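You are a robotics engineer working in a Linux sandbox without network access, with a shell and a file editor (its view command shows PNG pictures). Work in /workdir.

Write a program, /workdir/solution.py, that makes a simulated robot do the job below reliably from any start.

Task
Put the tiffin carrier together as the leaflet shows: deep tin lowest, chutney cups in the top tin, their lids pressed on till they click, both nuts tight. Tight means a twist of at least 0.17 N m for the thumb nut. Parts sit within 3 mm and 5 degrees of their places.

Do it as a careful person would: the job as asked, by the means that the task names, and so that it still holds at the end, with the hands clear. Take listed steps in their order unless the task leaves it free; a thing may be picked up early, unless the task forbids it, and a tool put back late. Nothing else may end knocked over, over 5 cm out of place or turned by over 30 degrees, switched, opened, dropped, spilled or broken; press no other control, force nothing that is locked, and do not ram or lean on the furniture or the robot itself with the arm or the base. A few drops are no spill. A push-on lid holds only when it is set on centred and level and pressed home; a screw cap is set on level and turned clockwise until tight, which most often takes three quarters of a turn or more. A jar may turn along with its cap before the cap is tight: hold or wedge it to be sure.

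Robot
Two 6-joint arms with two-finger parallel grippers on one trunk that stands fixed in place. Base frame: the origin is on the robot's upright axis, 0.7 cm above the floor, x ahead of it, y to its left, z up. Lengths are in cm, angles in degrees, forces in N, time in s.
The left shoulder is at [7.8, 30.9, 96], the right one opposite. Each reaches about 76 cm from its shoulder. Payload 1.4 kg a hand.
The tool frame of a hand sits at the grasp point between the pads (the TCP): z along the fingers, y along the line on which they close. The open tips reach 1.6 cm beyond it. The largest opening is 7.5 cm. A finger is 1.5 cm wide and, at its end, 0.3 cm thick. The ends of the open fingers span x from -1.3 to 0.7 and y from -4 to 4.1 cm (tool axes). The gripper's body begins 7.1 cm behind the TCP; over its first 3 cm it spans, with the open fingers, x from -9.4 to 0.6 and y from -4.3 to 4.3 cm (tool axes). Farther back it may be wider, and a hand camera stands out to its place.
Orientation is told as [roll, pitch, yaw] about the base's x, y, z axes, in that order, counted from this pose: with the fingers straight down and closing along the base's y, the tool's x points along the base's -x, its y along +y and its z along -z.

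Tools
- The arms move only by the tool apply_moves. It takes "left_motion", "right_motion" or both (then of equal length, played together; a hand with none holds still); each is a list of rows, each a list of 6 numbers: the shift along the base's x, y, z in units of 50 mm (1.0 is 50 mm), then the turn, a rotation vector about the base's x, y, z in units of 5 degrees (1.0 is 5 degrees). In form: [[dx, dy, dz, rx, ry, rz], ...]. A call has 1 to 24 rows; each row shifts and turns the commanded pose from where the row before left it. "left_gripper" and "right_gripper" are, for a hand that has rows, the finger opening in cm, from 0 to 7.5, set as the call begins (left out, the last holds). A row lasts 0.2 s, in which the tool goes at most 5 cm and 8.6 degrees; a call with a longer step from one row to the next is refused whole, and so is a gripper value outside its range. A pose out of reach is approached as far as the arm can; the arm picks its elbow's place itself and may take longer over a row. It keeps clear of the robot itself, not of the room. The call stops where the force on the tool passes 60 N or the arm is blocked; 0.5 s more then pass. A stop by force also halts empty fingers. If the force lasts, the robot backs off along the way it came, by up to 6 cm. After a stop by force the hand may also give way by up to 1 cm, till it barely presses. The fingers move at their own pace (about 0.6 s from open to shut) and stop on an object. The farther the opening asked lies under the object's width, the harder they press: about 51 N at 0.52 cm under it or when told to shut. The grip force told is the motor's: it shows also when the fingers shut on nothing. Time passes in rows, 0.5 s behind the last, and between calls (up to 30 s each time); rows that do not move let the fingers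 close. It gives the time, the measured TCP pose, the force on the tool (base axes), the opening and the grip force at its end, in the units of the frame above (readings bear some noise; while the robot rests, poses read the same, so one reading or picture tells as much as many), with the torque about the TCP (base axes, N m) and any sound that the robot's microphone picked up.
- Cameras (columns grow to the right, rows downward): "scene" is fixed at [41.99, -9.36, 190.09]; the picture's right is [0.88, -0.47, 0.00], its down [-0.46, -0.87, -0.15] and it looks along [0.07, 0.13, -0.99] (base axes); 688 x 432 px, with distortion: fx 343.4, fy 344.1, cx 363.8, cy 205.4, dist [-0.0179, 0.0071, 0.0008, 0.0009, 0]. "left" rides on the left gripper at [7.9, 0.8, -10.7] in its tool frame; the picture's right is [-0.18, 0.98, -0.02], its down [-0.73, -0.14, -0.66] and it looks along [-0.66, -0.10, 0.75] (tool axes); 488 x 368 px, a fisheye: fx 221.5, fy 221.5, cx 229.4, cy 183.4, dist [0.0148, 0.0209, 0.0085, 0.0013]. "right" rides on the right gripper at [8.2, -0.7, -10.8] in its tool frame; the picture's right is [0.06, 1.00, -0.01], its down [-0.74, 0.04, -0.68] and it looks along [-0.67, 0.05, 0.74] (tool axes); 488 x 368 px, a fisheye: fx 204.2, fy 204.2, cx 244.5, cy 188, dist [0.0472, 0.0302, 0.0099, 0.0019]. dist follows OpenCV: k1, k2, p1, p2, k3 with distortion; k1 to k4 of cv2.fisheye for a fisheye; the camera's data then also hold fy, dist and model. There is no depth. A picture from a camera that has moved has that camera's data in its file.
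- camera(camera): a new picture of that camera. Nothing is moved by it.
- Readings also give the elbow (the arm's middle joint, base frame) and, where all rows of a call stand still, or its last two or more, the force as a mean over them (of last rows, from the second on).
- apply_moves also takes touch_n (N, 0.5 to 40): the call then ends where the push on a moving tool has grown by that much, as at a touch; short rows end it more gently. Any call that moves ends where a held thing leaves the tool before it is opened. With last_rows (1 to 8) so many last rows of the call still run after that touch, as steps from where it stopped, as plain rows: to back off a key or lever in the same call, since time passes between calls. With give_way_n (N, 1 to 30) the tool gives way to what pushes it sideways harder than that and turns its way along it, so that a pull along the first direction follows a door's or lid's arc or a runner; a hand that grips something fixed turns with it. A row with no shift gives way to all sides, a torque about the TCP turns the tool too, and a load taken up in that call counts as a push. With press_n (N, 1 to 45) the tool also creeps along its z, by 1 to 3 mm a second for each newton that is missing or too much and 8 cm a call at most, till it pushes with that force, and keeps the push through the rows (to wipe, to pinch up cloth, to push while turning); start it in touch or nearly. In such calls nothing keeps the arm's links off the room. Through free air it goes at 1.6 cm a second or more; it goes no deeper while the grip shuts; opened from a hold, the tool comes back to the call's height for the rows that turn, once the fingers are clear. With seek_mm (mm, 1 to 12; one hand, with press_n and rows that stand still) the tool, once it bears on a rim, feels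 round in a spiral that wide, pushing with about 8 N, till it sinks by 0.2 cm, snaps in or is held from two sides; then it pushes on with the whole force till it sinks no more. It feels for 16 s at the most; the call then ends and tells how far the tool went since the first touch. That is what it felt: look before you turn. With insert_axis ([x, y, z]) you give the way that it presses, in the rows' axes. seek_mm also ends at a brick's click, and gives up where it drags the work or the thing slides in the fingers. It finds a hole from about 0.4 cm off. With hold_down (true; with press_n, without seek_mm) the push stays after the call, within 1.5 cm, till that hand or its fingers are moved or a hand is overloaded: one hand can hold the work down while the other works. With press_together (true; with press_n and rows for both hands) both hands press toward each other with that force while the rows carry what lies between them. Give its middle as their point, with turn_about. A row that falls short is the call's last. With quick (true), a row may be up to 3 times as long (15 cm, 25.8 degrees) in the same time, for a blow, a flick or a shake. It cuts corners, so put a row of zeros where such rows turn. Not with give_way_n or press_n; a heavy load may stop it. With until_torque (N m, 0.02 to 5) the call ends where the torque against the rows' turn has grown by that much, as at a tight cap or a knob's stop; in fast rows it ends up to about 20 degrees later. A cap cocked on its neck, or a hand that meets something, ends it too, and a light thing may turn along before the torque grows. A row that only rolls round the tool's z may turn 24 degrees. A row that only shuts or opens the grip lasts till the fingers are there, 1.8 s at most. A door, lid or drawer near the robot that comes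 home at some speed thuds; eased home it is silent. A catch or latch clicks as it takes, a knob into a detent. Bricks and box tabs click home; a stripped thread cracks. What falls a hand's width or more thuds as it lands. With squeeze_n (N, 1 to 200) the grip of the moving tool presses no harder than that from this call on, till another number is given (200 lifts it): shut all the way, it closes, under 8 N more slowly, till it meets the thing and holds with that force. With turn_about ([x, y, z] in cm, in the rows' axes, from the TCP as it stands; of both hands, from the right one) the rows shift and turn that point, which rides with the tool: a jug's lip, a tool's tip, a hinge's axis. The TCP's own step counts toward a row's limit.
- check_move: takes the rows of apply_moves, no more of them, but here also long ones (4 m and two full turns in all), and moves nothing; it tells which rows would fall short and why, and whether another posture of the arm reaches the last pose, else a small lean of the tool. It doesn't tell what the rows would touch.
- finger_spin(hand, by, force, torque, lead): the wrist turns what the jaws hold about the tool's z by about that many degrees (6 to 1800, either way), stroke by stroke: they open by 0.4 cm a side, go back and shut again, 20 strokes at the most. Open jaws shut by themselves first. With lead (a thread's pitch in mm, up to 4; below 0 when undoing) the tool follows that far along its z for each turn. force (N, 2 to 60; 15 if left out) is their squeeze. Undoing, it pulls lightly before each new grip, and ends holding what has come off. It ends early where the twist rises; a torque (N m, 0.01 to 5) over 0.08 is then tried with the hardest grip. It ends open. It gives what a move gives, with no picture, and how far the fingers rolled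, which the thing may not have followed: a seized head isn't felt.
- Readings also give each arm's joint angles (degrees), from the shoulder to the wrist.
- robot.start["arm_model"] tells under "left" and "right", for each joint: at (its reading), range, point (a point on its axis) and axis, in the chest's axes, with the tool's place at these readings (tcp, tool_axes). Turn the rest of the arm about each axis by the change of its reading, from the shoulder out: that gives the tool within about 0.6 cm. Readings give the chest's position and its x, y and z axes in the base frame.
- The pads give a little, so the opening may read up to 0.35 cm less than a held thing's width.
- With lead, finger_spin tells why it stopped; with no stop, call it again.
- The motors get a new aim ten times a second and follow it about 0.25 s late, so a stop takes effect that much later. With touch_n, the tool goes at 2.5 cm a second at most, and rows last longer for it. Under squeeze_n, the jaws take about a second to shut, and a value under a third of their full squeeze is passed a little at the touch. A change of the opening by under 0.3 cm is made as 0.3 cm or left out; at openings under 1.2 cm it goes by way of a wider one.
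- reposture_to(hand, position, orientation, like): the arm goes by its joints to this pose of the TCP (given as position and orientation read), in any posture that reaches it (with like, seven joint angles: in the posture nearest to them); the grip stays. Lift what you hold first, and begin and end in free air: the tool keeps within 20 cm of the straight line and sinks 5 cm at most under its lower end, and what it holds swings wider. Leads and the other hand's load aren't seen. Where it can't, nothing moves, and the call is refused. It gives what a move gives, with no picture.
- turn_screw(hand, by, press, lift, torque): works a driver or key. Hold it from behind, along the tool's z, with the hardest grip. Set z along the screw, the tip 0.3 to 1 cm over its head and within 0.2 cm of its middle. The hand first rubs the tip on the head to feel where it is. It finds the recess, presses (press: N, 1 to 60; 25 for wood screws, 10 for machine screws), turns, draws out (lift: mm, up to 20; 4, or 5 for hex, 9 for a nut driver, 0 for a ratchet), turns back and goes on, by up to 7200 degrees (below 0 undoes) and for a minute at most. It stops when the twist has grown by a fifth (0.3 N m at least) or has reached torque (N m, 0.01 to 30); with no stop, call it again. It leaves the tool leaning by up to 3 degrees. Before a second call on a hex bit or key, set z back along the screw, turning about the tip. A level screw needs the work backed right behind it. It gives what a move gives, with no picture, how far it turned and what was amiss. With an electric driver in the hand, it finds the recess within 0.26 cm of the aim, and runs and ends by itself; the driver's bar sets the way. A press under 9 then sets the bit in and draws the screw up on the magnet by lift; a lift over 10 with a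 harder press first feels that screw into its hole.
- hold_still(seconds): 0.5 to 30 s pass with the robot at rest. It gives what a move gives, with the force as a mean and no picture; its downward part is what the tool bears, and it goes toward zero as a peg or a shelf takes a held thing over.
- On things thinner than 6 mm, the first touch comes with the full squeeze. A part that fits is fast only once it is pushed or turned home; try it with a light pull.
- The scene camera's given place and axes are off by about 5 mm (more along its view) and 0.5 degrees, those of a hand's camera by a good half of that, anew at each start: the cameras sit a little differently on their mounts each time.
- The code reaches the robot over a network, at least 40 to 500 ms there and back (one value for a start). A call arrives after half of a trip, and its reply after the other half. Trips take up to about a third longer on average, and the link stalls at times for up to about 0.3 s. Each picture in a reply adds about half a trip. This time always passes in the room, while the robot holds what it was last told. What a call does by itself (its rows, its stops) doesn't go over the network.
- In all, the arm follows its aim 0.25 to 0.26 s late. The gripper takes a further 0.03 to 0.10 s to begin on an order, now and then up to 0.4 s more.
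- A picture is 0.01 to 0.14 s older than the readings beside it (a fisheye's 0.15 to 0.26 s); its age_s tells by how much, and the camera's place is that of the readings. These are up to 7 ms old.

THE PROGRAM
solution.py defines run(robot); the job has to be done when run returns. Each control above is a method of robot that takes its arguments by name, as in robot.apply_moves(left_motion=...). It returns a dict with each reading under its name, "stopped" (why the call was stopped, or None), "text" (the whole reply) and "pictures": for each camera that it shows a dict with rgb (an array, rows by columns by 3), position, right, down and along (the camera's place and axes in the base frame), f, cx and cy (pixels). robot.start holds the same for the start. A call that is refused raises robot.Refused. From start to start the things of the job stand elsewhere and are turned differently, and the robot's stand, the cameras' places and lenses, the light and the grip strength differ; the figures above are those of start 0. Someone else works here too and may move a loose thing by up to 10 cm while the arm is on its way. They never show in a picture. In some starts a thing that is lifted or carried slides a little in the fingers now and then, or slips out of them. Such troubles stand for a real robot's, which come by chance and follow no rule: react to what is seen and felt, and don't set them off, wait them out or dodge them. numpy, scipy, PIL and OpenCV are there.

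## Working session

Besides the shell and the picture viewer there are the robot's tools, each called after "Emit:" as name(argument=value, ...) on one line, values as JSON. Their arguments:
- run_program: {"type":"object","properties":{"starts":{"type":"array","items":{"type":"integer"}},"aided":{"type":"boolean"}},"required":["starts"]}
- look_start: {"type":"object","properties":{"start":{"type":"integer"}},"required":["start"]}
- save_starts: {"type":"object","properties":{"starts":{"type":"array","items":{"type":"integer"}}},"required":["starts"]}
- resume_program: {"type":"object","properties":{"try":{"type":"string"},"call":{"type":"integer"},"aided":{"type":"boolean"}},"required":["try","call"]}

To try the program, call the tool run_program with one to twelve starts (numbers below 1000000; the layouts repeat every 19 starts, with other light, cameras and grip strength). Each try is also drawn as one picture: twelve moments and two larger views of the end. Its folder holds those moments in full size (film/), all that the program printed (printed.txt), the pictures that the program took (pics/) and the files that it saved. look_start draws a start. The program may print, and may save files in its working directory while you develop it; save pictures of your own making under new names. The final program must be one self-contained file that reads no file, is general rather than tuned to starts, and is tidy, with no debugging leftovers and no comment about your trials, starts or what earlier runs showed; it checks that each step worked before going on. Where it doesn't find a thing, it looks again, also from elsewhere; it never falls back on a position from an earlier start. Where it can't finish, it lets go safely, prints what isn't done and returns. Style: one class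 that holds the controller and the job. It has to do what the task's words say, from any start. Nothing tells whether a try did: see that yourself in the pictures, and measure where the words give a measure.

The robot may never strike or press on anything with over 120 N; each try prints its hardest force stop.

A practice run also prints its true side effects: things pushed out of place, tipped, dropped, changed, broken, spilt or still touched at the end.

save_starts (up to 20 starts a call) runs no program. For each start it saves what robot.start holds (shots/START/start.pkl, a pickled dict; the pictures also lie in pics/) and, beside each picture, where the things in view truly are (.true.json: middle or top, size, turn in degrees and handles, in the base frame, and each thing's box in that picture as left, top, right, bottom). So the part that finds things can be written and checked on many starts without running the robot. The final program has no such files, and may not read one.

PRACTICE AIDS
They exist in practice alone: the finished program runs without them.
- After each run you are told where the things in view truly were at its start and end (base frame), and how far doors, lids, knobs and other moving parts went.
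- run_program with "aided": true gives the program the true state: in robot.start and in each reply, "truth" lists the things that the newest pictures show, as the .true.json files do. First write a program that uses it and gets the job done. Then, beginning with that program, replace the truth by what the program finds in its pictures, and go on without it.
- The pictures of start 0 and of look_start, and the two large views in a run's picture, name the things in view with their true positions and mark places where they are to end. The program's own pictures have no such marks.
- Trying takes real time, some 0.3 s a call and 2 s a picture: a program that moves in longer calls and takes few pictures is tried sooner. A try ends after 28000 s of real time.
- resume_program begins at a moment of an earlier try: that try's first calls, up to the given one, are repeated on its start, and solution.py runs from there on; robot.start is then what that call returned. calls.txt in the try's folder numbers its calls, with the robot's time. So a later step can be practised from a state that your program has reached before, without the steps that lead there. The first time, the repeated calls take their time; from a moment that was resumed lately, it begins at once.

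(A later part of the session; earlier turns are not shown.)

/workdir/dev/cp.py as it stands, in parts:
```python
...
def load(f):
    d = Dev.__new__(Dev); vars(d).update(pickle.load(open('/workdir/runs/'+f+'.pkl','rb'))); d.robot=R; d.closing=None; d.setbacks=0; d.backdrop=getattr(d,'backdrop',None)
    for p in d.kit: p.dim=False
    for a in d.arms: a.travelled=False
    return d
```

Emit:
run_program(starts=[173,174,175,176,177,178,179,180,181,182], aided=false)

```text
start 173: the program ran to its end; ended at 3745 s after 2429 calls; force stops 1, the hardest at 68 N; side effects: none; picture: runs/045_start173/film.png
truly, at the start (base frame, cm): tiffin frame middle [48.5, -3.9, 82.1], turned -106.0 degrees; deep tiffin tin middle [45.0, 34.0, 77.4], turned 138.0 degrees; shallow tiffin tin middle [43.4, 12.7, 76.5], turned -38.0 degrees; top tiffin tin middle [61.0, 12.0, 77.1], turned -52.0 degrees; tiffin lid middle [60.6, 28.0, 75.8], turned -50.0 degrees; tiffin handle middle [57.4, -28.3, 77.1], turned 81.0 degrees; chutney cup middle [34.1, -33.3, 76.1], turned 169.0 degrees; chutney cup middle [37.8, -17.8, 76.1], turned 15.0 degrees; chutney cup middle [35.6, -4.2, 75.4], turned -35.0 degrees; cup lid middle [49.9, -21.7, 75.0], turned -66.0 degrees; cup lid middle [47.3, -27.6, 75.0], turned 152.0 degrees; cup lid middle [42.9, -39.6, 74.7], turned 69.0 degrees; thumb nut middle [32.0, -44.0, 74.4], turned 172.0 degrees; thumb nut middle [33.3, -25.1, 74.5], turned -139.0 degrees; cup board middle [47.7, -27.9, 74.1], turned -97.0 degrees; tin board middle [54.4, 20.6, 74.1], turned -97.0 degrees
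truly, at the end (base frame, cm): tiffin frame middle [42.7, -6.3, 82.1], turned -102.0 degrees; deep tiffin tin middle [42.7, -6.3, 77.7], turned 79.0 degrees; shallow tiffin tin middle [42.8, -6.3, 82.2], turned -101.0 degrees; top tiffin tin middle [42.8, -6.3, 86.4], turned -102.0 degrees; tiffin lid middle [42.8, -6.3, 89.8], turned -101.0 degrees; tiffin handle middle [42.8, -6.3, 91.9], turned 78.0 degrees; thumb nut middle [44.2, 0.8, 90.4], turned 77.0 degrees; thumb nut middle [41.3, -13.5, 90.3], turned -120.0 degrees; cup board middle [49.3, -27.1, 74.1], turned -97.0 degrees
Setback: stopped in row 5 (right hand): the held thing left the tool; the commanded pose is now the measured one
Setback: stopped in row 1 (right hand): the force on the tool passed its limit at 68 N (the readings are from after the stop); the commanded pose is now the measured one
The tiffin carrier is put together.

start 174: the program ran to its end; ended at 3338 s after 2299 calls; force stops 0; side effects: none; picture: runs/045_start174/film.png
truly, at the start (base frame, cm): tiffin frame middle [52.5, 3.6, 81.6], turned -75.0 degrees; deep tiffin tin middle [42.5, 24.5, 77.3], turned 19.0 degrees; shallow tiffin tin middle [58.5, 44.6, 76.4], turned -5.0 degrees; top tiffin tin middle [57.2, 26.1, 77.0], turned -36.0 degrees; tiffin lid middle [36.4, 39.3, 75.7], turned 154.0 degrees; tiffin handle middle [66.8, -15.7, 76.9], turned 104.0 degrees; chutney cup middle [70.5, -29.0, 75.2], turned 10.0 degrees; chutney cup middle [60.4, -8.4, 76.0], turned 175.0 degrees; chutney cup middle [57.0, -32.9, 75.2], turned -165.0 degrees; cup lid middle [40.6, -8.5, 74.1], turned -172.0 degrees; cup lid middle [55.8, -19.2, 74.9], turned 21.0 degrees; cup lid middle [50.0,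 -12.2, 74.9], turned 109.0 degrees; thumb nut middle [51.0, -30.3, 74.4], turned -146.0 degrees; thumb nut middle [43.1, -1.9, 74.3], turned 6.0 degrees; tin board middle [48.2, 32.7, 74.1], turned -81.0 degrees
truly, at the end (base frame, cm): tiffin frame middle [46.9, 0.3, 81.6], turned -89.0 degrees; deep tiffin tin middle [46.8, 0.3, 85.4], turned -89.0 degrees; shallow tiffin tin middle [46.9, 0.3, 81.1], turned -89.0 degrees; top tiffin tin middle [46.9, 0.4, 77.1], turned -89.0 degrees; tiffin lid middle [36.4, 39.3, 75.7], turned 154.0 degrees; tiffin handle middle [66.8, -15.7, 76.9], turned 104.0 degrees; chutney cup middle [70.5, -29.0, 75.2], turned 10.0 degrees; chutney cup middle [52.2, -23.4, 76.0], turned -151.0 degrees; chutney cup middle [43.9, -1.1, 84.8], turned -138.0 degrees; cup lid middle [50.4, -18.2, 74.9], turned 114.0 degrees; cup lid middle [55.8, -19.2, 74.9], turned 21.0 degrees; cup lid middle [53.1, -13.1, 74.9], turned 138.0 degrees; thumb nut middle [51.0, -30.3, 74.4], turned -146.0 degrees; thumb nut middle [48.6, -13.4, 75.2], turned -22.0 degrees; tin board middle [48.2, 32.7, 74.1], turned -81.0 degrees
truly, parts that move: brown carton back bottom flap turns from 90 (shut) to 0 (open) degrees: 0 at the start, 0 to 0 on the way, 0 at the end
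Setback: the cup is not to be seen on the carrier
Setback: the cup does not go into its place
Setback: not found: cup
Setback: not found: cup
Setback: not found: cup
Setback: the cup does not go into its place
Setback: not found: cup
Setback: not found: cup
Not done: cup 1, cup 2, cup 3, lid of cup 1, lid of cup 2, lid of cup 3, tiffin lid, handle, left nut, right nut, tightening the left nut, tightening the right nut, the last check

start 175: the program ran to its end; ended at 3439 s after 2567 calls; force stops 0; side effects: none; picture: runs/045_start175/film.png
truly, at the start (base frame, cm): tiffin frame middle [48.8, -5.3, 81.9], turned -118.0 degrees; deep tiffin tin middle [42.3, 38.6, 77.5], turned 100.0 degrees; shallow tiffin tin middle [54.7, 21.3, 76.7], turned -39.0 degrees; top tiffin tin middle [41.9, 19.0, 77.3], turned 99.0 degrees; tiffin lid middle [67.5, 40.3, 75.7], turned 73.0 degrees; tiffin handle middle [59.7, -35.2, 77.2], turned -93.0 degrees; chutney cup middle [39.0, 3.6, 75.6], turned -124.0 degrees; chutney cup middle [43.2, -22.1, 76.3], turned -152.0 degrees; chutney cup middle [34.6, -5.7, 75.6], turned 100.0 degrees; cup lid middle [34.6, -16.0, 74.5], turned 165.0 degrees; cup lid middle [48.9, -26.9, 75.3], turned -1.0 degrees; cup lid middle [44.3, -37.4, 75.3], turned 66.0 degrees; thumb nut middle [60.5, -18.7, 75.5], turned 107.0 degrees; thumb nut middle [36.2, -38.7, 74.9], turned -35.0 degrees; cup board middle [49.9, -28.0, 74.4], turned -95.0 degrees; tin board middle [50.2, 28.2, 74.4], turned -95.0 degrees
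truly, at the end (base frame, cm): tiffin frame middle [46.0, -5.6, 81.9], turned -108.0 degrees; deep tiffin tin middle [46.0, -5.5, 77.7], turned -108.0 degrees; shallow tiffin tin middle [46.0, -5.6, 82.0], turned -108.0 degrees; top tiffin tin middle [46.1, -5.6, 85.9], turned -108.0 degrees; tiffin lid middle [46.1, -5.6, 89.0], turned 72.0 degrees; tiffin handle middle [46.1, -5.6, 91.1], turned -108.0 degrees; thumb nut middle [43.9, -12.1, 89.6], turned -67.0 degrees; thumb nut middle [48.1, 0.8, 89.6], turned 163.0 degrees; tin board middle [50.2, 28.2, 74.4], turned -95.0 degrees; cup board middle [50.3, -27.7, 74.4], turned -95.0 degrees
truly, parts that move: brown carton back wall turns from 90 (shut) to 0 (open) degrees: 178 at the start, 178 to 178 on the way, 178 at the end; brown carton back bottom flap turns from 90 (shut) to 0 (open) degrees: 0 at the start, 0 to 0 on the way, 0 at the end
Setback: stopped in row 1 (left hand): the held thing left the tool; the commanded pose is now the measured one
Setback: the fingers slipped off a nut
Setback: stopped in row 12 (left hand): the held thing left the tool; the commanded pose is now the measured one
The tiffin carrier is put together.

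start 176: the program ran to its end; ended at 3198 s after 2515 calls; force stops 0; side effects: none; picture: runs/045_start176/film.png
truly, at the start (base frame, cm): tiffin frame middle [50.9, -5.3, 80.8], turned -85.0 degrees; deep tiffin tin middle [45.5, 28.9, 76.6], turned 175.0 degrees; shallow tiffin tin middle [42.5, 15.6, 75.8], turned 143.0 degrees; top tiffin tin middle [60.2, 13.9, 76.3], turned -49.0 degrees; tiffin lid middle [62.5, 29.1, 75.1], turned 5.0 degrees; tiffin handle middle [57.9, -26.9, 76.3], turned -77.0 degrees; chutney cup middle [32.2, -32.8, 74.6], turned -106.0 degrees; chutney cup middle [57.4, -38.1, 75.4], turned 67.0 degrees; chutney cup middle [52.3, -32.0, 75.4], turned -172.0 degrees; cup lid middle [38.7, -2.9, 73.5], turned 145.0 degrees; cup lid middle [44.5, -26.3, 74.3], turned -177.0 degrees; cup lid middle [46.0, -19.3, 74.3], turned -164.0 degrees; thumb nut middle [37.1, -26.9, 74.6], turned 99.0 degrees; thumb nut middle [38.4, -44.2, 73.8], turned -164.0 degrees; tin board middle [53.1, 22.1, 73.5], turned -94.0 degrees
truly, at the end (base frame, cm): tiffin frame middle [43.9, -5.0, 80.8], turned -105.0 degrees; deep tiffin tin middle [43.9, -5.1, 76.7], turned 75.0 degrees; shallow tiffin tin middle [44.0, -5.1, 80.9], turned 75.0 degrees; top tiffin tin middle [44.0, -5.0, 84.8], turned -105.0 degrees; tiffin lid middle [44.0, -5.0, 87.8], turned -106.0 degrees; tiffin handle middle [44.0, -4.9, 89.8], turned -106.0 degrees; thumb nut middle [42.2, -11.5, 88.4], turned 4.0 degrees; thumb nut middle [45.7, 1.4, 88.3], turned 74.0 degrees; cup board middle [49.1, -26.8, 73.5], turned -94.0 degrees
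truly, parts that move: brown carton back bottom flap turns from 90 (shut) to 0 (open) degrees: 0 at the start, 0 to 0 on the way, 0 at the end; brown carton back top flap turns from 90 (shut) to 0 (open) degrees: 0 at the start, 0 to 0 on the way, 0 at the end; brown carton back wall turns from 90 (shut) to 0 (open) degrees: 178 at the start, 178 to 178 on the way, 178 at the end
The tiffin carrier is put together.

start 177: the program ran to its end; ended at 3138 s after 2196 calls; force stops 0; side effects: none; picture: runs/045_start177/film.png
truly, at the start (base frame, cm): tiffin frame middle [57.0, 7.8, 80.9], turned -92.0 degrees; deep tiffin tin middle [45.2, 31.8, 76.6], turned -17.0 degrees; shallow tiffin tin middle [40.6, 52.4, 75.8], turned 11.0 degrees; top tiffin tin middle [61.6, 28.8, 76.3], turned -49.0 degrees; tiffin lid middle [66.2, 51.4, 75.1], turned -157.0 degrees; tiffin handle middle [63.4, -15.7, 76.3], turned 74.0 degrees; chutney cup middle [46.3, 9.1, 74.6], turned 10.0 degrees; chutney cup middle [45.4, -32.4, 74.6], turned -170.0 degrees; chutney cup middle [40.0, 11.5, 74.6], turned 175.0 degrees; cup lid middle [49.8, -6.7, 74.4], turned 42.0 degrees; cup lid middle [49.3, -14.6, 74.4], turned 43.0 degrees; cup lid middle [42.1, -8.7, 74.4], turned -129.0 degrees; thumb nut middle [55.7, -31.2, 73.8], turned 72.0 degrees; thumb nut middle [59.3, -5.7, 74.6], turned 113.0 degrees; tin board middle [54.2, 37.4, 73.5], turned -94.0 degrees
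truly, at the end (base frame, cm): tiffin frame middle [46.0, 6.5, 80.9], turned -84.0 degrees; deep tiffin tin middle [45.9, 6.4, 76.8], turned -84.0 degrees; shallow tiffin tin middle [45.9, 6.5, 81.0], turned -84.0 degrees; top tiffin tin middle [46.0, 6.4, 84.9], turned -84.0 degrees; tiffin lid middle [46.0, 6.4, 88.0], turned 96.0 degrees; tiffin handle middle [46.0, 6.4, 90.0], turned 96.0 degrees; thumb nut middle [45.3, 13.1, 88.6], turned -48.0 degrees; thumb nut middle [46.7, -0.2, 88.5], turned -16.0 degrees; tin board middle [54.2, 37.4, 73.5], turned -94.0 degrees
truly, parts that move: brown carton back bottom flap turns from 90 (shut) to 0 (open) degrees: 0 at the start, 0 to 0 on the way, 0 at the end
The tiffin carrier is put together.

start 178: the program ran to its end; ended at 2836 s after 2395 calls; force stops 0; side effects: none; picture: runs/045_start178/film.png
truly, at the start (base frame, cm): tiffin frame middle [55.0, -11.6, 82.0], turned -119.0 degrees; deep tiffin tin middle [50.1, 8.8, 77.5], turned 134.0 degrees; shallow tiffin tin middle [71.0, 22.1, 76.6], turned -38.0 degrees; top tiffin tin middle [66.4, 3.9, 77.2], turned -63.0 degrees; tiffin lid middle [54.1, 26.8, 75.9], turned -54.0 degrees; tiffin handle middle [57.7, -39.5, 77.1], turned 82.0 degrees; chutney cup middle [41.2, -16.0, 75.4], turned -119.0 degrees; chutney cup middle [32.5, -23.2, 75.4], turned -139.0 degrees; chutney cup middle [33.2, -40.1, 76.1], turned 33.0 degrees; cup lid middle [54.7, -29.4, 75.0], turned 6.0 degrees; cup lid middle [47.3, -33.2, 75.0], turned -68.0 degrees; cup lid middle [44.4, -9.0, 74.2], turned -34.0 degrees; thumb nut middle [45.0, -44.7, 75.3], turned 56.0 degrees; thumb nut middle [42.2, -55.1, 74.5], turned 53.0 degrees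; cup board middle [48.3, -35.1, 74.2], turned -104.0 degrees
truly, at the end (base frame, cm): tiffin frame middle [44.8, -8.4, 82.0], turned -110.0 degrees; deep tiffin tin middle [44.8, -8.4, 77.6], turned 71.0 degrees; shallow tiffin tin middle [44.8, -8.4, 82.1], turned -109.0 degrees; top tiffin tin middle [44.8, -8.4, 86.2], turned -110.0 degrees; tiffin lid middle [44.9, -8.4, 89.5], turned -110.0 degrees; tiffin handle middle [44.9, -8.4, 91.6], turned 70.0 degrees; thumb nut middle [42.4, -15.1, 90.0], turned -122.0 degrees; thumb nut middle [47.2, -1.7, 90.1], turned 47.0 degrees; cup board middle [48.3, -35.1, 74.2], turned -104.0 degrees
truly, parts that move: brown carton back bottom flap turns from 90 (shut) to 0 (open) degrees: 0 at the start, 0 to 0 on the way, 0 at the end
Setback: stopped in row 1 (right hand): the held thing left the tool; the commanded pose is now the measured one
The tiffin carrier is put together.

start 179: the program ran to its end; ended at 2815 s after 2236 calls; force stops 0; side effects: none; picture: runs/045_start179/film.png
truly, at the start (base frame, cm): tiffin frame middle [55.0, -2.3, 81.1], turned -114.0 degrees; deep tiffin tin middle [49.6, 17.6, 76.7], turned -176.0 degrees; shallow tiffin tin middle [48.6, 34.7, 75.8], turned 44.0 degrees; top tiffin tin middle [64.7, 16.1, 76.4], turned -54.0 degrees; tiffin lid middle [68.2, 32.2, 75.1], turned -17.0 degrees; tiffin handle middle [57.4, -27.3, 76.4], turned 96.0 degrees; chutney cup middle [42.6, -11.0, 75.4], turned 28.0 degrees; chutney cup middle [42.8, -5.5, 74.7], turned 159.0 degrees; chutney cup middle [41.6, -30.7, 75.4], turned 33.0 degrees; cup lid middle [52.6, -14.8, 74.3], turned 53.0 degrees; cup lid middle [47.3, -24.6, 74.3], turned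 -103.0 degrees; cup lid middle [44.2, 3.1, 73.6], turned 151.0 degrees; thumb nut middle [33.8, -16.5, 73.8], turned -163.0 degrees; thumb nut middle [35.9, -35.6, 73.8], turned 108.0 degrees; cup board middle [49.0, -22.7, 73.5], turned -102.0 degrees; tin board middle [57.9, 25.5, 73.5], turned -99.0 degrees
truly, at the end (base frame, cm): tiffin frame middle [45.7, 0.8, 81.1], turned -93.0 degrees; deep tiffin tin middle [45.8, 0.8, 76.9], turned 88.0 degrees; shallow tiffin tin middle [45.7, 0.9, 81.2], turned -93.0 degrees; top tiffin tin middle [45.8, 0.8, 85.2], turned -93.0 degrees; tiffin lid middle [45.8, 0.8, 88.4], turned -93.0 degrees; tiffin handle middle [45.8, 0.8, 90.4], turned 87.0 degrees; thumb nut middle [46.0, 7.7, 89.0], turned -48.0 degrees; thumb nut middle [45.4, -6.1, 88.9], turned 4.0 degrees
truly, parts that move: brown carton back bottom flap turns from 90 (shut) to 0 (open) degrees: 0 at the start, 0 to 0 on the way, 0 at the end; brown carton back wall turns from 90 (shut) to 0 (open) degrees: 178 at the start, 178 to 178 on the way, 178 at the end; brown carton right bottom flap turns from 90 (shut) to 0 (open) degrees: -0 at the start, -0 to -0 on the way, -0 at the end
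The tiffin carrier is put together.

start 180: the program ran to its end; ended at 2830 s after 2364 calls; force stops 0; side effects: none; picture: runs/045_start180/film.png
truly, at the start (base frame, cm): tiffin frame middle [63.2, -1.7, 81.5], turned -80.0 degrees; deep tiffin tin middle [53.2, 18.5, 77.0], turned -40.0 degrees; shallow tiffin tin middle [53.5, 38.4, 76.1], turned -100.0 degrees; top tiffin tin middle [70.6, 15.2, 76.7], turned -54.0 degrees; tiffin lid middle [74.5, 34.5, 75.4], turned -93.0 degrees; tiffin handle middle [65.1, -25.2, 76.6], turned 84.0 degrees; chutney cup middle [53.1, -17.1, 75.6], turned -41.0 degrees; chutney cup middle [49.1, -42.1, 74.8], turned -20.0 degrees; chutney cup middle [48.8, -7.5, 74.8], turned 118.0 degrees; cup lid middle [40.5, -21.7, 73.7], turned -46.0 degrees; cup lid middle [53.7, -25.9, 74.5], turned -172.0 degrees; cup lid middle [60.2, -42.6, 73.7], turned -34.0 degrees; thumb nut middle [46.7, 4.5, 73.9], turned -125.0 degrees; thumb nut middle [45.2, -28.2, 74.7], turned 94.0 degrees; cup board middle [56.2, -24.5, 73.6], turned -99.0 degrees; tin board middle [64.4, 23.8, 73.7], turned -99.0 degrees
truly, at the end (base frame, cm): tiffin frame middle [51.3, -3.0, 81.5], turned -103.0 degrees; deep tiffin tin middle [51.3, -3.0, 77.1], turned -103.0 degrees; shallow tiffin tin middle [51.3, -3.0, 81.6], turned -104.0 degrees; top tiffin tin middle [51.3, -3.0, 85.8], turned -104.0 degrees; tiffin lid middle [51.3, -3.0, 89.1], turned -103.0 degrees; tiffin handle middle [51.4, -3.1, 91.3], turned 77.0 degrees; thumb nut middle [52.9, 4.0, 89.7], turned 174.0 degrees; thumb nut middle [49.7, -10.1, 89.7], turned -93.0 degrees
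truly, parts that move: brown carton back bottom flap turns from 90 (shut) to 0 (open) degrees: 0 at the start, 0 to 0 on the way, 0 at the end
Setback: the cup lid does not go into its place
The tiffin carrier is put together.

start 181: the program ran to its end; ended at 3129 s after 2056 calls; force stops 0; side effects: none; picture: runs/045_start181/film.png
truly, at the start (base frame, cm): tiffin frame middle [55.7, -0.4, 81.6], turned -103.0 degrees; deep tiffin tin middle [44.7, 32.2, 77.4], turned -3.0 degrees; shallow tiffin tin middle [42.6, 18.3, 76.5], turned 150.0 degrees; top tiffin tin middle [60.2, 18.3, 77.1], turned -45.0 degrees; tiffin lid middle [60.1, 34.5, 75.9], turned 144.0 degrees; tiffin handle middle [62.8, -26.8, 77.1], turned 88.0 degrees; chutney cup middle [44.0, -34.9, 76.2], turned -105.0 degrees; chutney cup middle [41.6, 4.8, 75.4], turned 60.0 degrees; chutney cup middle [37.8, -30.8, 75.4], turned 80.0 degrees; cup lid middle [53.0, -14.8, 75.1], turned -52.0 degrees; cup lid middle [51.0, -26.6, 75.1], turned 67.0 degrees; cup lid middle [41.3, -7.3, 74.3], turned -71.0 degrees; thumb nut middle [56.8, -39.1, 74.6], turned 124.0 degrees; thumb nut middle [64.4, -7.7, 74.6], turned 17.0 degrees; cup board middle [53.5, -24.0, 74.3], turned -87.0 degrees; tin board middle [52.8, 25.7, 74.3], turned -90.0 degrees
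truly, at the end (base frame, cm): tiffin frame middle [45.0, -4.3, 81.6], turned -97.0 degrees; deep tiffin tin middle [45.0, -4.3, 77.5], turned -97.0 degrees; shallow tiffin tin middle [44.9, -4.3, 81.7], turned 83.0 degrees; top tiffin tin middle [45.0, -4.3, 85.6], turned -97.0 degrees; tiffin lid middle [45.0, -4.3, 88.6], turned 84.0 degrees; tiffin handle middle [45.0, -4.3, 90.6], turned 83.0 degrees; thumb nut middle [45.7, 2.3, 89.2], turned -168.0 degrees; thumb nut middle [44.2, -10.9, 89.1], turned 170.0 degrees
truly, parts that move: brown carton back bottom flap turns from 90 (shut) to 0 (open) degrees: 0 at the start, 0 to 0 on the way, 0 at the end
The tiffin carrier is put together.

start 182: the program ran to its end; ended at 3663 s after 2367 calls; force stops 0; side effects: none; picture: runs/045_start182/film.png
truly, at the start (base frame, cm): tiffin frame middle [55.4, -2.3, 81.6], turned -117.0 degrees; deep tiffin tin middle [53.9, 32.3, 77.1], turned -3.0 degrees; shallow tiffin tin middle [70.0, 30.8, 76.3], turned 26.0 degrees; top tiffin tin middle [68.4, 14.7, 76.8], turned -54.0 degrees; tiffin lid middle [52.2, 18.7, 75.6], turned -178.0 degrees; tiffin handle middle [63.0, -21.4, 76.8], turned 74.0 degrees; chutney cup middle [43.3, 2.8, 75.0], turned -55.0 degrees; chutney cup middle [45.1, -4.6, 75.0], turned -69.0 degrees; chutney cup middle [37.8, -26.8, 75.4], turned -66.0 degrees; cup lid middle [51.1, -14.9, 74.7], turned 102.0 degrees; cup lid middle [49.6, -23.9, 74.7], turned -101.0 degrees; cup lid middle [43.9, -40.4, 73.9], turned -152.0 degrees; thumb nut middle [44.0, -22.8, 75.0], turned 15.0 degrees; thumb nut middle [54.2, -40.8, 74.1], turned -103.0 degrees; cup board middle [53.6, -24.2, 73.9], turned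 -99.0 degrees
truly, at the end (base frame, cm): tiffin frame middle [49.0, -1.1, 81.6], turned -97.0 degrees; deep tiffin tin middle [49.0, -1.2, 77.3], turned -98.0 degrees; shallow tiffin tin middle [49.0, -1.1, 81.7], turned -97.0 degrees; top tiffin tin middle [49.0, -1.1, 85.8], turned -97.0 degrees; tiffin lid middle [49.0, -1.1, 89.0], turned 83.0 degrees; tiffin handle middle [49.1, -1.0, 91.1], turned 83.0 degrees; thumb nut middle [48.1, -8.1, 89.6], turned -161.0 degrees; thumb nut middle [49.9, 5.9, 89.6], turned -58.0 degrees
Setback: the fingers missed the lug
The tiffin carrier is put together.
```

```bash
cd /workdir; cp solution.py dev/solution045.py; cp -r src dev/src045; ls runs/045_start174 runs/045_start174/film; ls runs/045_start174/pics | wc -l; ls runs/045_start174/pics | head -30 | tr '\n' ' '; head -12 runs/045_start173/calls.txt | cut -c1-250; grep -c -i click runs/045_*/calls.txt
```

```text
runs/045_start174:
calls.txt
film
film.png
pics
printed.txt
solution.py

runs/045_start174/film:
00_0s.png
01_125s.png
02_373s.png
03_785s.png
04_1011s.png
05_1453s.png
06_1892s.png
07_2130s.png
08_2407s.png
09_2839s.png
10_3178s.png
11_3338s.png
968
000_left.json 000_left.png 000_right.json 000_right.png 000_scene.json 000_scene.png 003_scene.json 003_scene.png 006_left.json 006_left.png 010_left.json 010_left.png 013_left.json 013_left.png 017_left.json 017_left.png 020_left.json 020_left.png 025_right.json 025_right.png 029_right.json 029_right.png 032_right.json 032_right.png 036_right.json 036_right.png 039_right.json 039_right.png 047_right.json 047_right.png 1 3.1 s apply_moves
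2 7.4 s apply_moves
3 8.6 s apply_moves
4 9.0 s camera
5 11.4 s apply_moves
6 12.6 s apply_moves
7 13.0 s camera
8 15.4 s apply_moves
9 16.5 s apply_moves
10 16.9 s camera
11 19.6 s apply_moves
12 20.7 s apply_moves
runs/045_start173/calls.txt:0
runs/045_start174/calls.txt:0
runs/045_start175/calls.txt:0
runs/045_start176/calls.txt:0
runs/045_start177/calls.txt:0
runs/045_start178/calls.txt:0
runs/045_start179/calls.txt:0
runs/045_start180/calls.txt:0
runs/045_start181/calls.txt:0
runs/045_start182/calls.txt:0
```

```bash
cd /workdir; sed -n 1,212p src/g_survey.py
```

```text
    # ------------------------------------------------------------ finding the parts

    def mask_parts(self, view):
        """Marks where a picture shows neither the robot nor a part that is known."""
        to_camera, covered = inverse(self.locate_camera(view)[0]), np.zeros(view.lit.shape, np.uint8)
        for part in self.parts:
            frame = to_camera @ self.where(part)
            for piece in SKINS[part.kind]:
                cover(view, covered, carry(frame, self.scale * piece))
        view.bare = view.lit & np.isinf(view.depth) & (cv2.dilate(covered, np.ones((5, 5))) == 0)

    def lay_flat(self, view, z):
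        """A picture laid onto a level plane, and for each cell how sharply and surely it shows there."""
        camera, slope = self.locate_camera(view)
        points = carry(inverse(camera), GRID + z * UP).astype(np.float32)
        pixels = project(view, points)
        sure = view.arm is None
        if view.arm and self.parts:
            frame, frame_slope = self.locate(self.parts[0])
            slope = adjoint(inverse(frame))[:2] @ (slope - frame_slope)
            sure = 1 / (1 + np.trace(slope @ self.covariance @ slope.T) / 0.6 ** 2) ** 2
        seen = lookup(view.bare, pixels) & (points[..., 2] > 0)
        return sample(view.smooth, pixels), sure * seen * (view.focal[0] / norm(points)) ** 2

    def map_ground(self, views):
        """Tells the boards from the bare table by their redder colour, and finds the table's front edge."""
        offsets = (GRID - self.where(self.frame)[:3, 3]) * [1, 1, 0]
        middle, sums = norm((offsets - [4, 0, 0]) * [2, 1, 0]) < 38, 0
        for view in views:
            self.mask_parts(view)
            flat, weight = self.lay_flat(view, self.table + BOARD / 2)
            red = redness(flat)
            if np.count_nonzero(weight[middle]) > 0.3 * middle.sum():
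                low, high = np.percentile(red[middle & (weight > 0)], [20, 93])
                sums = sums + np.dstack([weight * np.clip(4 * (red - low) / (high - low + 0.01) - 2, -1, 1), weight])
        sums = sums + 0.02 * cv2.GaussianBlur(sums, (0, 0), 10)
        self.wood = sums[..., 0] / (sums[..., 1] + 1e-4)
        bare = (cv2.dilate(self.wood, np.ones((3, 3))) < -0.5) & (norm(offsets) < 45)
        patches = cv2.connectedComponents(bare.astype(np.uint8))[1]
        ways = heading(np.arange(-30, 30, 0.5))
        edges = np.percentile(offsets[patches == np.bincount(patches[bare]).argmax()][::5] @ ways.T, 0.3, axis=0)
        self.inland = offsets @ ways[edges.argmax()] - edges.max()

    def peaks(self, score, part, count):
        """The places for a part, on the table and within reach, that score highest."""
        reached = np.min([norm((GRID - arm.foot)[..., :2]) for arm in self.arms], 0) < REACH
        score, places = score * reached * (self.inland > -1), []
        for _ in range(count):
            place = GRID[np.unravel_index(score.argmax(), score.shape)]
            places.append(place + (self.table + BOARD / 2) * UP)
            score[norm(GRID - place) < 2 + RADIUS[part.kind] / 2] = 0
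        return places

    def changes(self, part, view):
        """Places where the scene camera shows something of a part's size that was not there at first."""
        if self.backdrop is None:
            return []
        self.mask_parts(view)
        (now, weight), (first, _) = (self.lay_flat(each, self.table + 2 * BOARD) for each in (view, self.backdrop))
        around = cv2.medianBlur(now.astype(np.uint8), 41)
        border = norm(cv2.morphologyEx(around, cv2.MORPH_GRADIENT, np.ones((7, 7))))
        table = np.median(now[(self.wood < 0) & (abs(self.inland - 15) < 15)], 0)
        change = np.min([norm(now - first), norm(now - around) - border, norm(now - table)], 0)
        change = np.clip(change - 20, 0, 30) * (weight > 0)
        score = cv2.GaussianBlur(change, (0, 0), 0.5 * RADIUS[part.kind] / CELL)
        score *= score == cv2.dilate(score, np.ones((9, 9)))
        return [place for place in self.peaks(score, part, 3) if on_grid(score, place) > 1.5]

    def hints(self, part, views):
        """Places where the pictures hint at a part that stands upright, the likeliest first."""
        shown = max((each for each in self.family(part) if each is part or each.kind in TINS + ('tiffin lid',)),
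                    key=lambda each: self.where(each)[2, 3])
        edges, votes, weights = bundle(hallmark(shown.kind)), 0, 5
        edges.points *= self.scale
        height = edges.points[0, 2] + (shown is not part) * shown.local[2, 3]
        for view in views:
            self.mask_parts(view)
            flat, weight = self.lay_flat(view, self.table + BOARD / 2 + height)
            score = likeness(flat, edges, range(0, 180, 12) if part.kind == 'handle' else [0])
            if part.kind == 'handle':  # its bar is dark
                light = flat.sum(-1) + 1
                score = score * (1.1 - cv2.GaussianBlur(light, (0, 0), 1.5) / cv2.blur(light, (25, 25)))
            votes, weights = votes + weight * cv2.dilate(score, np.ones((3, 3))), weights + weight
        return self.peaks(cv2.GaussianBlur(votes / weights, (0, 0), 1), part, 8)

    def by_sharpness(self, views, place):
        """The pictures that show a place most sharply, and the other ones."""
        def sharpness(view):
            points = carry(inverse(self.locate_camera(view)[0]), place + 3 * heading(np.arange(0, 360, 45)))
            return np.mean(lookup(view.bare, project(view, points)) * view.focal[0] / norm(points))

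        views = sorted(views, key=sharpness, reverse=True)
        count = 2 + sum(sharpness(view) > 0.6 * sharpness(views[0]) for view in views[2:4])
        return views[:count], views[count:]

    def colour(self, part, points, views):
        """The shares of red, green and blue at these points of a part."""
        colours = [np.ones(3)]
        for view in views:
            frame = inverse(self.locate_camera(view)[0]) @ self.where(part)
            pixels = project(view, carry(frame, self.scale * points))
            seen = lookup(view.bare, pixels) & ~hidden(points, inverse(frame)[:3, 3] / self.scale, SOLIDS[part.kind])
            colours += list(lookup(view.smooth, pixels[seen]) + 8)
        return np.mean(colours / np.sum(colours, 1)[:, None], 0)

    def contrast(self, part, views):
        """How much the colours within a part's outline differ from all those just around it."""
        differences = [0]
        for view in views:
            mask, frame = np.zeros(view.lit.shape, np.uint8), inverse(self.locate_camera(view)[0]) @ self.where(part)
            cover(view, mask, carry(frame, self.scale * np.vstack(SKINS[part.kind])))
            ring = cv2.dilate(mask, np.ones((11, 11))) > cv2.dilate(mask, np.ones((7, 7)))
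            inside, around = (view.smooth[area & view.bare][::2] for area in (cv2.erode(mask, np.ones((3, 3))) > 0, ring))
            if len(inside) and len(around):
                differences += list(np.percentile(norm(inside[:, None] - around), 8, axis=1))
        return np.median(differences)

    def seats_greenness(self, tin, views):
        """How much greener a tin is where the rings for the cups should be than right across from there."""
        rings = np.vstack([arc(seat + SEAT.top * UP, (SEAT.inner + SEAT.outer) / 2, 0.3)[0] for seat in seat_places()])
        return (self.colour(tin, rings, views) - self.colour(tin, rings * [-1, -1, 1], views))[1]

    def oddness(self, part, views, fallen):
        """How much a part's place and colour speak against it.
        Lids are orange, cups are steel, nuts are brass, and the handle's bar is black."""
        place = self.where(part)
        lowest = carry(place, self.scale * np.vstack(SKINS[part.kind]))[:, 2].min()
        leeway = 0.7 if self.frame in self.parts and part is not self.frame else 2.5
        face = SKINS['handle'][4] if part.kind == 'handle' else arc(HEIGHT[part.kind] * UP, 0.6 * RADIUS[part.kind], 0.3)[0]
        red, green, blue = self.colour(part, face, views)
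        tint = {'cup lid': red - green - 0.07, 'cup': green - red + 0.07, 'nut': 2 * green - blue - red - 0.05,
                'handle': 0.2 - 2 * np.ptp([red, green, blue])}.get(part.kind, 0)
        if part.kind == 'top tin':
            tint = 12 * (self.seats_greenness(part, views) - 0.008)
        middle, room = carry(place, [self.scale * HEIGHT[part.kind] / 2 * UP]), min(1.2, 0.4 * HEIGHT[part.kind])
        taken = self.clearance(middle, self.obstacles(self.family(part))) < room or self.crowded(part)
        afloat = abs(lowest - self.table - BOARD / 2) - leeway
        poised = min(slant(place) - 53, abs(slant(place) - 90) - 12 if fallen else 180)
        pale = 15 - self.contrast(part, views) if RADIUS[part.kind] < 5 else 0
        return taken + np.maximum(0, [-tint, afloat, poised, pale]) @ [2, 0.4, 0.02, 0.02]

    def try_at(self, part, place, views, fallen):
        """Fits a part at a place, however it is turned or leans there, and rates the fit.
        One that has fallen may lie on its side."""
        family, (sharp, blurred) = self.family(part), self.by_sharpness(views, place)
        if RADIUS[part.kind] > 5:
            guesses = [(level(place, yaw), spreads(1.0, 0.8, 0.15 if part is self.frame else 2, 9), 1)
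                       for yaw in range(0, 360 if len(family) > 3 else 180, 20)]
        else:
            guesses = [(level(place), spreads(0.5, 0.5, lean, 0), 1 - lean / 250) for lean in (2, 12)]
            if part.kind == 'nut':
                guesses += [(pose(place + UP, turn(40 * DEG * heading(side))) @ pose(-UP), spreads(0.5, 0.5, 12, 0), 0.9)
                            for side in range(0, 360, 45)]
        if fallen and part.kind in FALLEN:
            lying = pose(FALLEN[part.kind].height * UP, turn([90 * DEG, 0, 0])) @ pose(-HEIGHT[part.kind] / 2 * UP)
            guesses += [(each @ lying, spreads(0.6, 0.6, 8, 3), 0.9) for each in all_round(place, 20)]
        before, fits = self.snapshot(), []
        for frame, deviations, favour in guesses:
            self.put(part, None, frame, deviations)
            fits.append((favour * self.study(sharp, family, ROUGH)[0], part.local, deviations))
            self.restore(before)
        self.put(part, None, *max(fits, key=lambda each: each[0])[1:])
        if part.kind == 'top tin' and self.seats_greenness(part, sharp) < 0:
            part.local = part.local @ level([0, 0, 0], 180)
        share = self.study(sharp, family, ROUGH)[0]
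        self.study(blurred, family, ROUGH)
        return share - self.oddness(part, sharp, fallen)

    def discover(self, part, views):
        """Looks in the pictures, of which the first is the scene camera's, for a part whose place is not known."""
        places = [(place, True) for place in self.changes(part, views[0])] + [(place, False) for place in self.hints(part, views)]
        former = self.where(part)[:3, 3] * [1, 1, 0] + (self.table + BOARD / 2) * UP
        self.parts += self.family(part)
        before, best, best_rating = self.snapshot(), None, 0.4
        for place, changed in places:
            self.restore(before)
            strayed = min(1.0, norm(place - former) / 40) if self.backdrop else 0
            rating = self.try_at(part, place, views, changed or 0 < strayed < 0.3) - 0.08 * strayed
            if rating > best_rating:
                best, best_rating = self.snapshot(), rating
            if rating > 0.62:
                break
        self.restore(best or before)
        if best is None:
            self.forget(part)
        else:
            self.table = self.where(self.frame)[2, 3] if self.frame in self.parts else self.where(part)[2, 3] - BOARD

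    def discover_all(self, views):
        """Finds the frame, with the help of other large parts if need be, and then the rest."""
        for part in 2 * self.kit[:3]:
            if self.frame not in self.parts and part not in self.parts and part.parent is None:
                self.discover(part, views)
        if self.frame in self.parts:
            if not self.wood.any():
                self.map_ground(views)
            for part in self.kit:
                if part not in self.parts:
                    self.discover(part, views)
            self.study(views, self.parts)

    def overlook(self, arm, x, y, azimuth, tilt, height=24):
        tools = [self.within_reach(arm, hand_pose([x, y, self.table + height + rise], azimuth, tilt)) for rise in (0, 2, 4, 6)]
        obstacles = self.obstacles()
        freest = max(tools, key=lambda tool: -1 if tool is None else self.clearance(carry(tool, self.body(arm)), obstacles))
        self.travel(arm, freest)
        return self.take_picture(arm)

    def survey(self):
        """Looks over the whole table, from above and from several places of each hand, until every part is found."""
        before, known = self.snapshot(), self.parts
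```

```bash
cd /workdir/dev; cat > t105.py <<'EOF'
import cv2,glob,os,sys,numpy as np
out=[]
for run in sorted(glob.glob('/workdir/runs/%s_*'%sys.argv[1])):
    if 'put together' not in open(run+'/printed.txt').read(): continue
    fs=sorted([f for f in glob.glob(run+'/pics/*.png') if 'scene' not in f],key=lambda f:int(os.path.basename(f).split('_')[0]))
    found=[]
    for f in fs[::-1][:int(len(fs)*.62)]:
        im=cv2.imread(f); s=cv2.GaussianBlur(im,(0,0),1.2).astype(float)+8; c=s/s.sum(-1,keepdims=True)
        m=cv2.morphologyEx(((c[...,2]-c[...,1]>0.13)&(s[...,2]>70)).astype(np.uint8),cv2.MORPH_OPEN,np.ones((3,3)))
        n,l,st,ce=cv2.connectedComponentsWithStats(cv2.dilate(m,np.ones((21,21))))
        a=[(m[l==k].sum(),k) for k in range(1,n)]
        if a and max(a)[0]>2200: found.append((f,ce[max(a)[1]],max(a)[0]))
        if len(found)>=14: break
    f,c,a=max(found,key=lambda e:e[2])
    im=cv2.getRectSubPix(cv2.imread(f),(200,170),tuple(map(float,c))); im=cv2.resize(im,None,fx=1.8,fy=1.8,interpolation=cv2.INTER_CUBIC)
    cv2.putText(im,run[-3:]+' '+os.path.basename(f)[:-4],(4,16),0,.55,(0,255,255),2); out.append(im)
while len(out)%3: out.append(out[0]*0)
cv2.imwrite('/tmp/m.png',np.vstack([np.hstack(out[i:i+3]) for i in range(0,len(out),3)]))
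EOF
time OMP_NUM_THREADS=1 python t105.py 045; cat ../src/i_press.py; sed -n 60,100p ../src/k_job.py
```

```text
    # ------------------------------------------------------------ pressing the cups' lids on

    def plan_press(self, lid):
        """The arm, and its tool's pose on the lid, that press hardest for a given lead of the command."""
        top, obstacles = carry(self.where(lid), self.scale * HEIGHT[lid.kind] * UP), self.obstacles([lid])
        best = Record(cost=math.inf)
        for arm, aside, tilt in itertools.product(self.arms, range(-45, 46, 15), range(0, 55, 3)):
            tool = hand_pose(top, bearing(top - arm.foot) + aside, tilt)
            tool = tool @ pose([-min(FINGER_BACK, 0.1 + tilt / 15), 0, -FINGERTIP[2]])
            cost = 0.3 * self.ease(arm, tool, 0, obstacles, 1)
            if cost < best.cost:
                cost += strain(lead(arm, joint_angles(arm, tool)[0], -30 * UP, top)) * 8
                if cost < best.cost:
                    best = Record(cost=cost, arm=arm, tool=shifted(tool, -self.where(lid)[:3, 3]))
        if best.cost == math.inf:
            raise Trouble('no hand reaches a cup lid to press it')
        return best.arm, best.tool

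    def press(self, lid):
        """Presses a lid with shut fingertips, ever harder, until it clicks or the arm can do no more."""
        arm, offset = self.plan_press(lid)

        def above(height):
            return shifted(offset, self.where(lid)[:3, 3] + height * UP)

        self.park(self.other(arm))
        self.set_fingers(arm, 0, squeeze_n=200)
        hover = self.within_reach(arm, above(3), 4)
        self.travel(arm, hover)
        self.closing, arm.way_back = lid, (hover - above(-1))[:3, 3]
        self.check_carrier(self.look([arm]))
        self.lower(arm, above(0.2), 0.25, [FINGERTIP], 0.15)
        base, angles, aims = arm.reading, arm.angles, []
        try:
            for force in np.arange(2.5, 53, 2.5):
                aim = advanced(base, lead(arm, angles, -force * UP, carry(base, FINGERTIP)))
                slid = norm((carry(arm.reading, FINGERTIP) - carry(base, FINGERTIP))[:2])
                if lid.fast or strain(gap(arm.reading, aim)) > 1.1 or slid > 1.5:
                    break
                aims.append(aim)
                self.send(arm, [aim], 1.0)
            self.send(arm, aims[::-1] + [base], 2.5)
        except Trouble:  # the jolt of a stiff lid going home stops the arm
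            self.relax(arm)
        self.draw_back(arm)
        self.loosen(lid, spreads(0.05, 0.15, 1, 0))
            views = self.look_at(nut)
            for part in (self.kit[KIT.index('handle')], nut):
                if not self.seated(part, views):
                    raise Trouble(f'the {part.kind} does not sit right')

    def free_hands(self):
        """Lets go of all that the hands hold on to but do not carry."""
        for arm in self.arms:
            if arm.load and not self.grips(arm, arm.load):
                self.forget(arm.load)
                arm.load = None
            if arm.way_back is not None and not arm.load:
                self.let_go(arm)

    def empty_hands(self):
        """Gets both hands free, and puts down what they carry."""
        self.free_hands()
        for arm in self.arms:
            if arm.load:
                self.draw_back(arm)
                self.park(self.other(arm))
                self.put_aside(arm, [self.where(arm.load)[:3, 3], arm.foot + [30, 0, 0]])
        self.clear_hands()

    def attempt(self, step):
        """Does a step, and after a mishap sorts things out and tries again. Tells whether it got done."""
        for count in range(8):
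            self.setbacks = count
            try:
                if count:
                    self.empty_hands()
                    self.survey()
                step()
                return True
            except (Trouble, self.robot.Refused) as trouble:
                print(f'Setback: {trouble}')
        return False

    def assemble(self):
        steps = [('finding the parts', self.survey), ('placing the frame', self.place_frame)]
        steps += [(kind, partial(self.thread, kind)) for kind in TINS]
real	0m9.963s
user	0m8.360s
sys	0m0.757s
```

View /tmp/m.png

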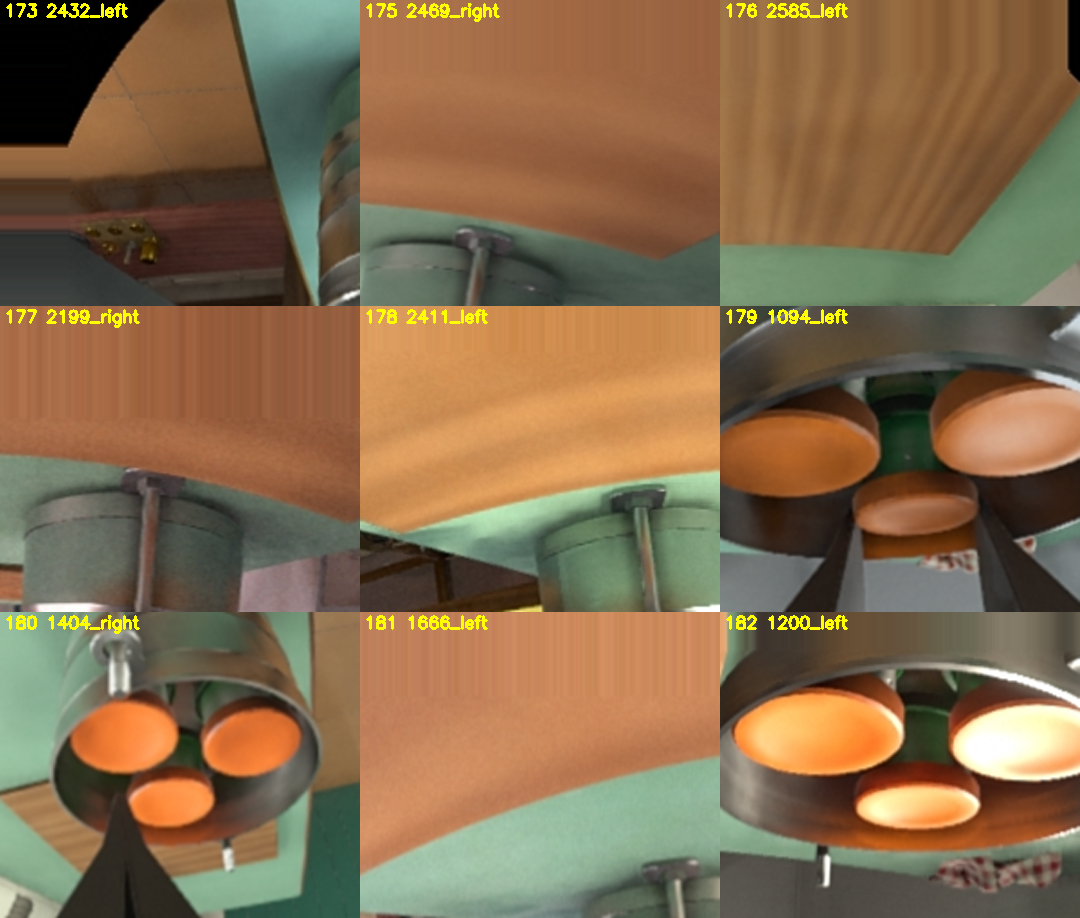

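```bash
cd /workdir/dev; cat ../runs/045_start174/pics/006_left.json | tr -d ' \n' | cut -c1-600; echo; cat > t105.py <<'EOF'
import cv2,glob,os,sys,json,numpy as np
P=eval(sys.argv[2]); out=[]
def proj(j,p):
    R=np.array([j['right'],j['down'],j['along']]); q=(np.atleast_2d(p)-j['position'])@R.T
    K=np.array([[j['f'],0,j['cx']],[0,j.get('fy',j['f']),j['cy']],[0,0,1.]])
    return cv2.fisheye.projectPoints(q[None].astype(float),np.zeros(3),np.zeros(3),K,np.array(j['dist'][:4],float))[0][0],q
for s,p in P.items():
    run='/workdir/runs/%s_start%d'%(sys.argv[1],s); p=np.array(p)+[0,0,1.5]
    fs=sorted([f for f in glob.glob(run+'/pics/*.png') if 'scene' not in f],key=lambda f:int(os.path.basename(f).split('_')[0]))
    g=np.array([[x,y,0] for x in np.arange(-4.5,4.6,.5) for y in np.arange(-4.5,4.6,.5) if x*x+y*y<20])+p; found=[]
    for f in fs[len(fs)//4:]:
        j=json.load(open(f[:-3]+'json')); px,q=proj(j,g)
        if q[:,2].min()<2 or px.min()<0 or (px.max(0)>[486,366]).any() or j['position'][2]<p[2]+7: continue
        im=cv2.imread(f); c=im[px[:,1].astype(int),px[:,0].astype(int)]+8.; c/=c.sum(1,keepdims=True)
        found.append((np.mean(c[:,2]-c[:,0]>.2),f,px.mean(0),np.ptp(px[:,0])))
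    top=max(e[0] for e in found); a,f,c,w=[e for e in found if e[0]>.8*top][-1]
    im=cv2.getRectSubPix(cv2.imread(f),(int(w*1.7),int(w*1.4)),tuple(map(float,c))); im=cv2.resize(im,(340,280),interpolation=cv2.INTER_CUBIC)[::-1,::-1].copy()
    cv2.putText(im,run[-3:]+' '+os.path.basename(f)[:-4],(4,16),0,.55,(0,255,255),2); out.append(im)
n=3 if len(out)<10 else 4
while len(out)%n: out.append(out[0]*0)
cv2.imwrite('/tmp/m.png',np.vstack([np.hstack(out[i:i+n]) for i in range(0,len(out),n)]))
EOF
time OMP_NUM_THREADS=1 python t105.py 045 "{173:(42.8,-6.3,86.4),175:(46.1,-5.6,85.9),176:(44,-5,84.8),177:(46,6.4,84.9),178:(44.8,-8.4,86.2),179:(45.8,.8,85.2),180:(51.3,-3,85.8),181:(45,-4.3,85.6),182:(49,-1.1,85.8)}"; sed -n 1,60p ../src/k_job.py
```

```text
{"position":[25.74,39.33,108.01],"right":[-0.2828,0.9591,-0.0112],"down":[0.6486,0.1998,0.7345],"along":[0.7067,0.2005,-0.6786],"f":215.0,"cx":252.5,"cy":186.4,"fy":215.1,"dist":[0.0222,0.0361,0.0081,0.0017],"model":"fisheye","age_s":0.209}


    # ------------------------------------------------------------ the job

    def place_frame(self):
        """Stands the frame near the robot and square to it, where the arms press hardest and have most room to turn."""
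        even = self.evenness() * (self.wood < 0)
        free = (even > 6.8) & (self.inland > 9.5) & (self.inland < 30)
        for side in (SPAN, -SPAN):
            free &= on_grid(even, GRID + [0, side, 0]) > 2.2
        for part in self.kit[1:]:
            if RADIUS[part.kind] > 5:
                free &= norm((GRID - self.where(part)[:3, 3])[..., :2]) > 17
        here = self.where(self.frame)[:3, 3] * [1, 1, 0]
        spot = min([here, *GRID[free]], key=lambda spot: norm((spot - HANDY) * [1, 0.4, 0]))
        if norm(spot - here) < 3:
            return
        for part in self.kit[1:]:
            if RADIUS[part.kind] < 5 and norm((self.where(part)[:3, 3] - spot)[:2]) < 13.5:
                places = self.free_places(part, [spot + [4, -14, 0]], [spot, here])
                if not self.relocate(part, [all_round(place) for place in places]):
                    return
        self.relocate(self.frame, [[level(spot + self.table * UP, bearing(spot) + side) for side in (90, -90)]])
        place = self.where(self.frame)
        self.assume(self.frame, None, level([*place[:2, 3], self.table], bearing(place[:3, 0])), spreads(9, 0.15, 0.15, 90))

    def thread(self, kind):
        """Lowers a tin, the tiffin's lid or the handle over the rods."""
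        seats = all_round(self.scale * STACK[kind] * UP, 180)
        if kind == 'top tin':  # one ring for a cup goes toward the robot
            seats = [min(seats, key=lambda seat: carry(self.where(self.frame) @ seat, seat_places()[2])[0])]
        free = HEIGHT['frame'] - STACK[kind]
        self.mount(kind, seats, self.scale * (free - MARKS[kind][0, 2] + 0.2), self.scale * free + 2.2)

    def cup_place(self, index):
        tin = self.kit[KIT.index('top tin')]
        return carry(tin.local, self.scale * (seat_places()[index] + TIN.floor * UP))

    def put_cup(self, index):
        self.mount('cup', all_round(self.cup_place(index)), 0.55, 6.3)

    def close_cup(self, index):
        place = self.nearest('cup', self.cup_place(index)).local[:3, 3] + self.scale * CAP.rest * UP
        lid = self.mount('cup lid', all_round(place, 7.5), 0.62, 3.9)
        if not lid.fast:
            self.press(lid)
        if not lid.fast:
            lid.askew = True
            raise Trouble('a cup lid does not click')

    def fasten(self, arm, turns=math.inf):
        """Screws down the nut on an arm's side, after setting it on its rod if it is not there yet."""
        if self.setbacks and all(nut.parent is None for nut in self.kit[-2:]):
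            self.thread('handle')
        self.screw(arm, self.mount('nut', all_round(self.rod(arm, NUT.rest)), 0.6, 2.5), turns)

    def inspect(self):
        """Makes sure that the handle lies over both rods, under both nuts."""
        self.free_hands()
        for nut in self.kit[-2:]:
            views = self.look_at(nut)
real	0m7.899s
user	0m4.877s
sys	0m0.330s
```

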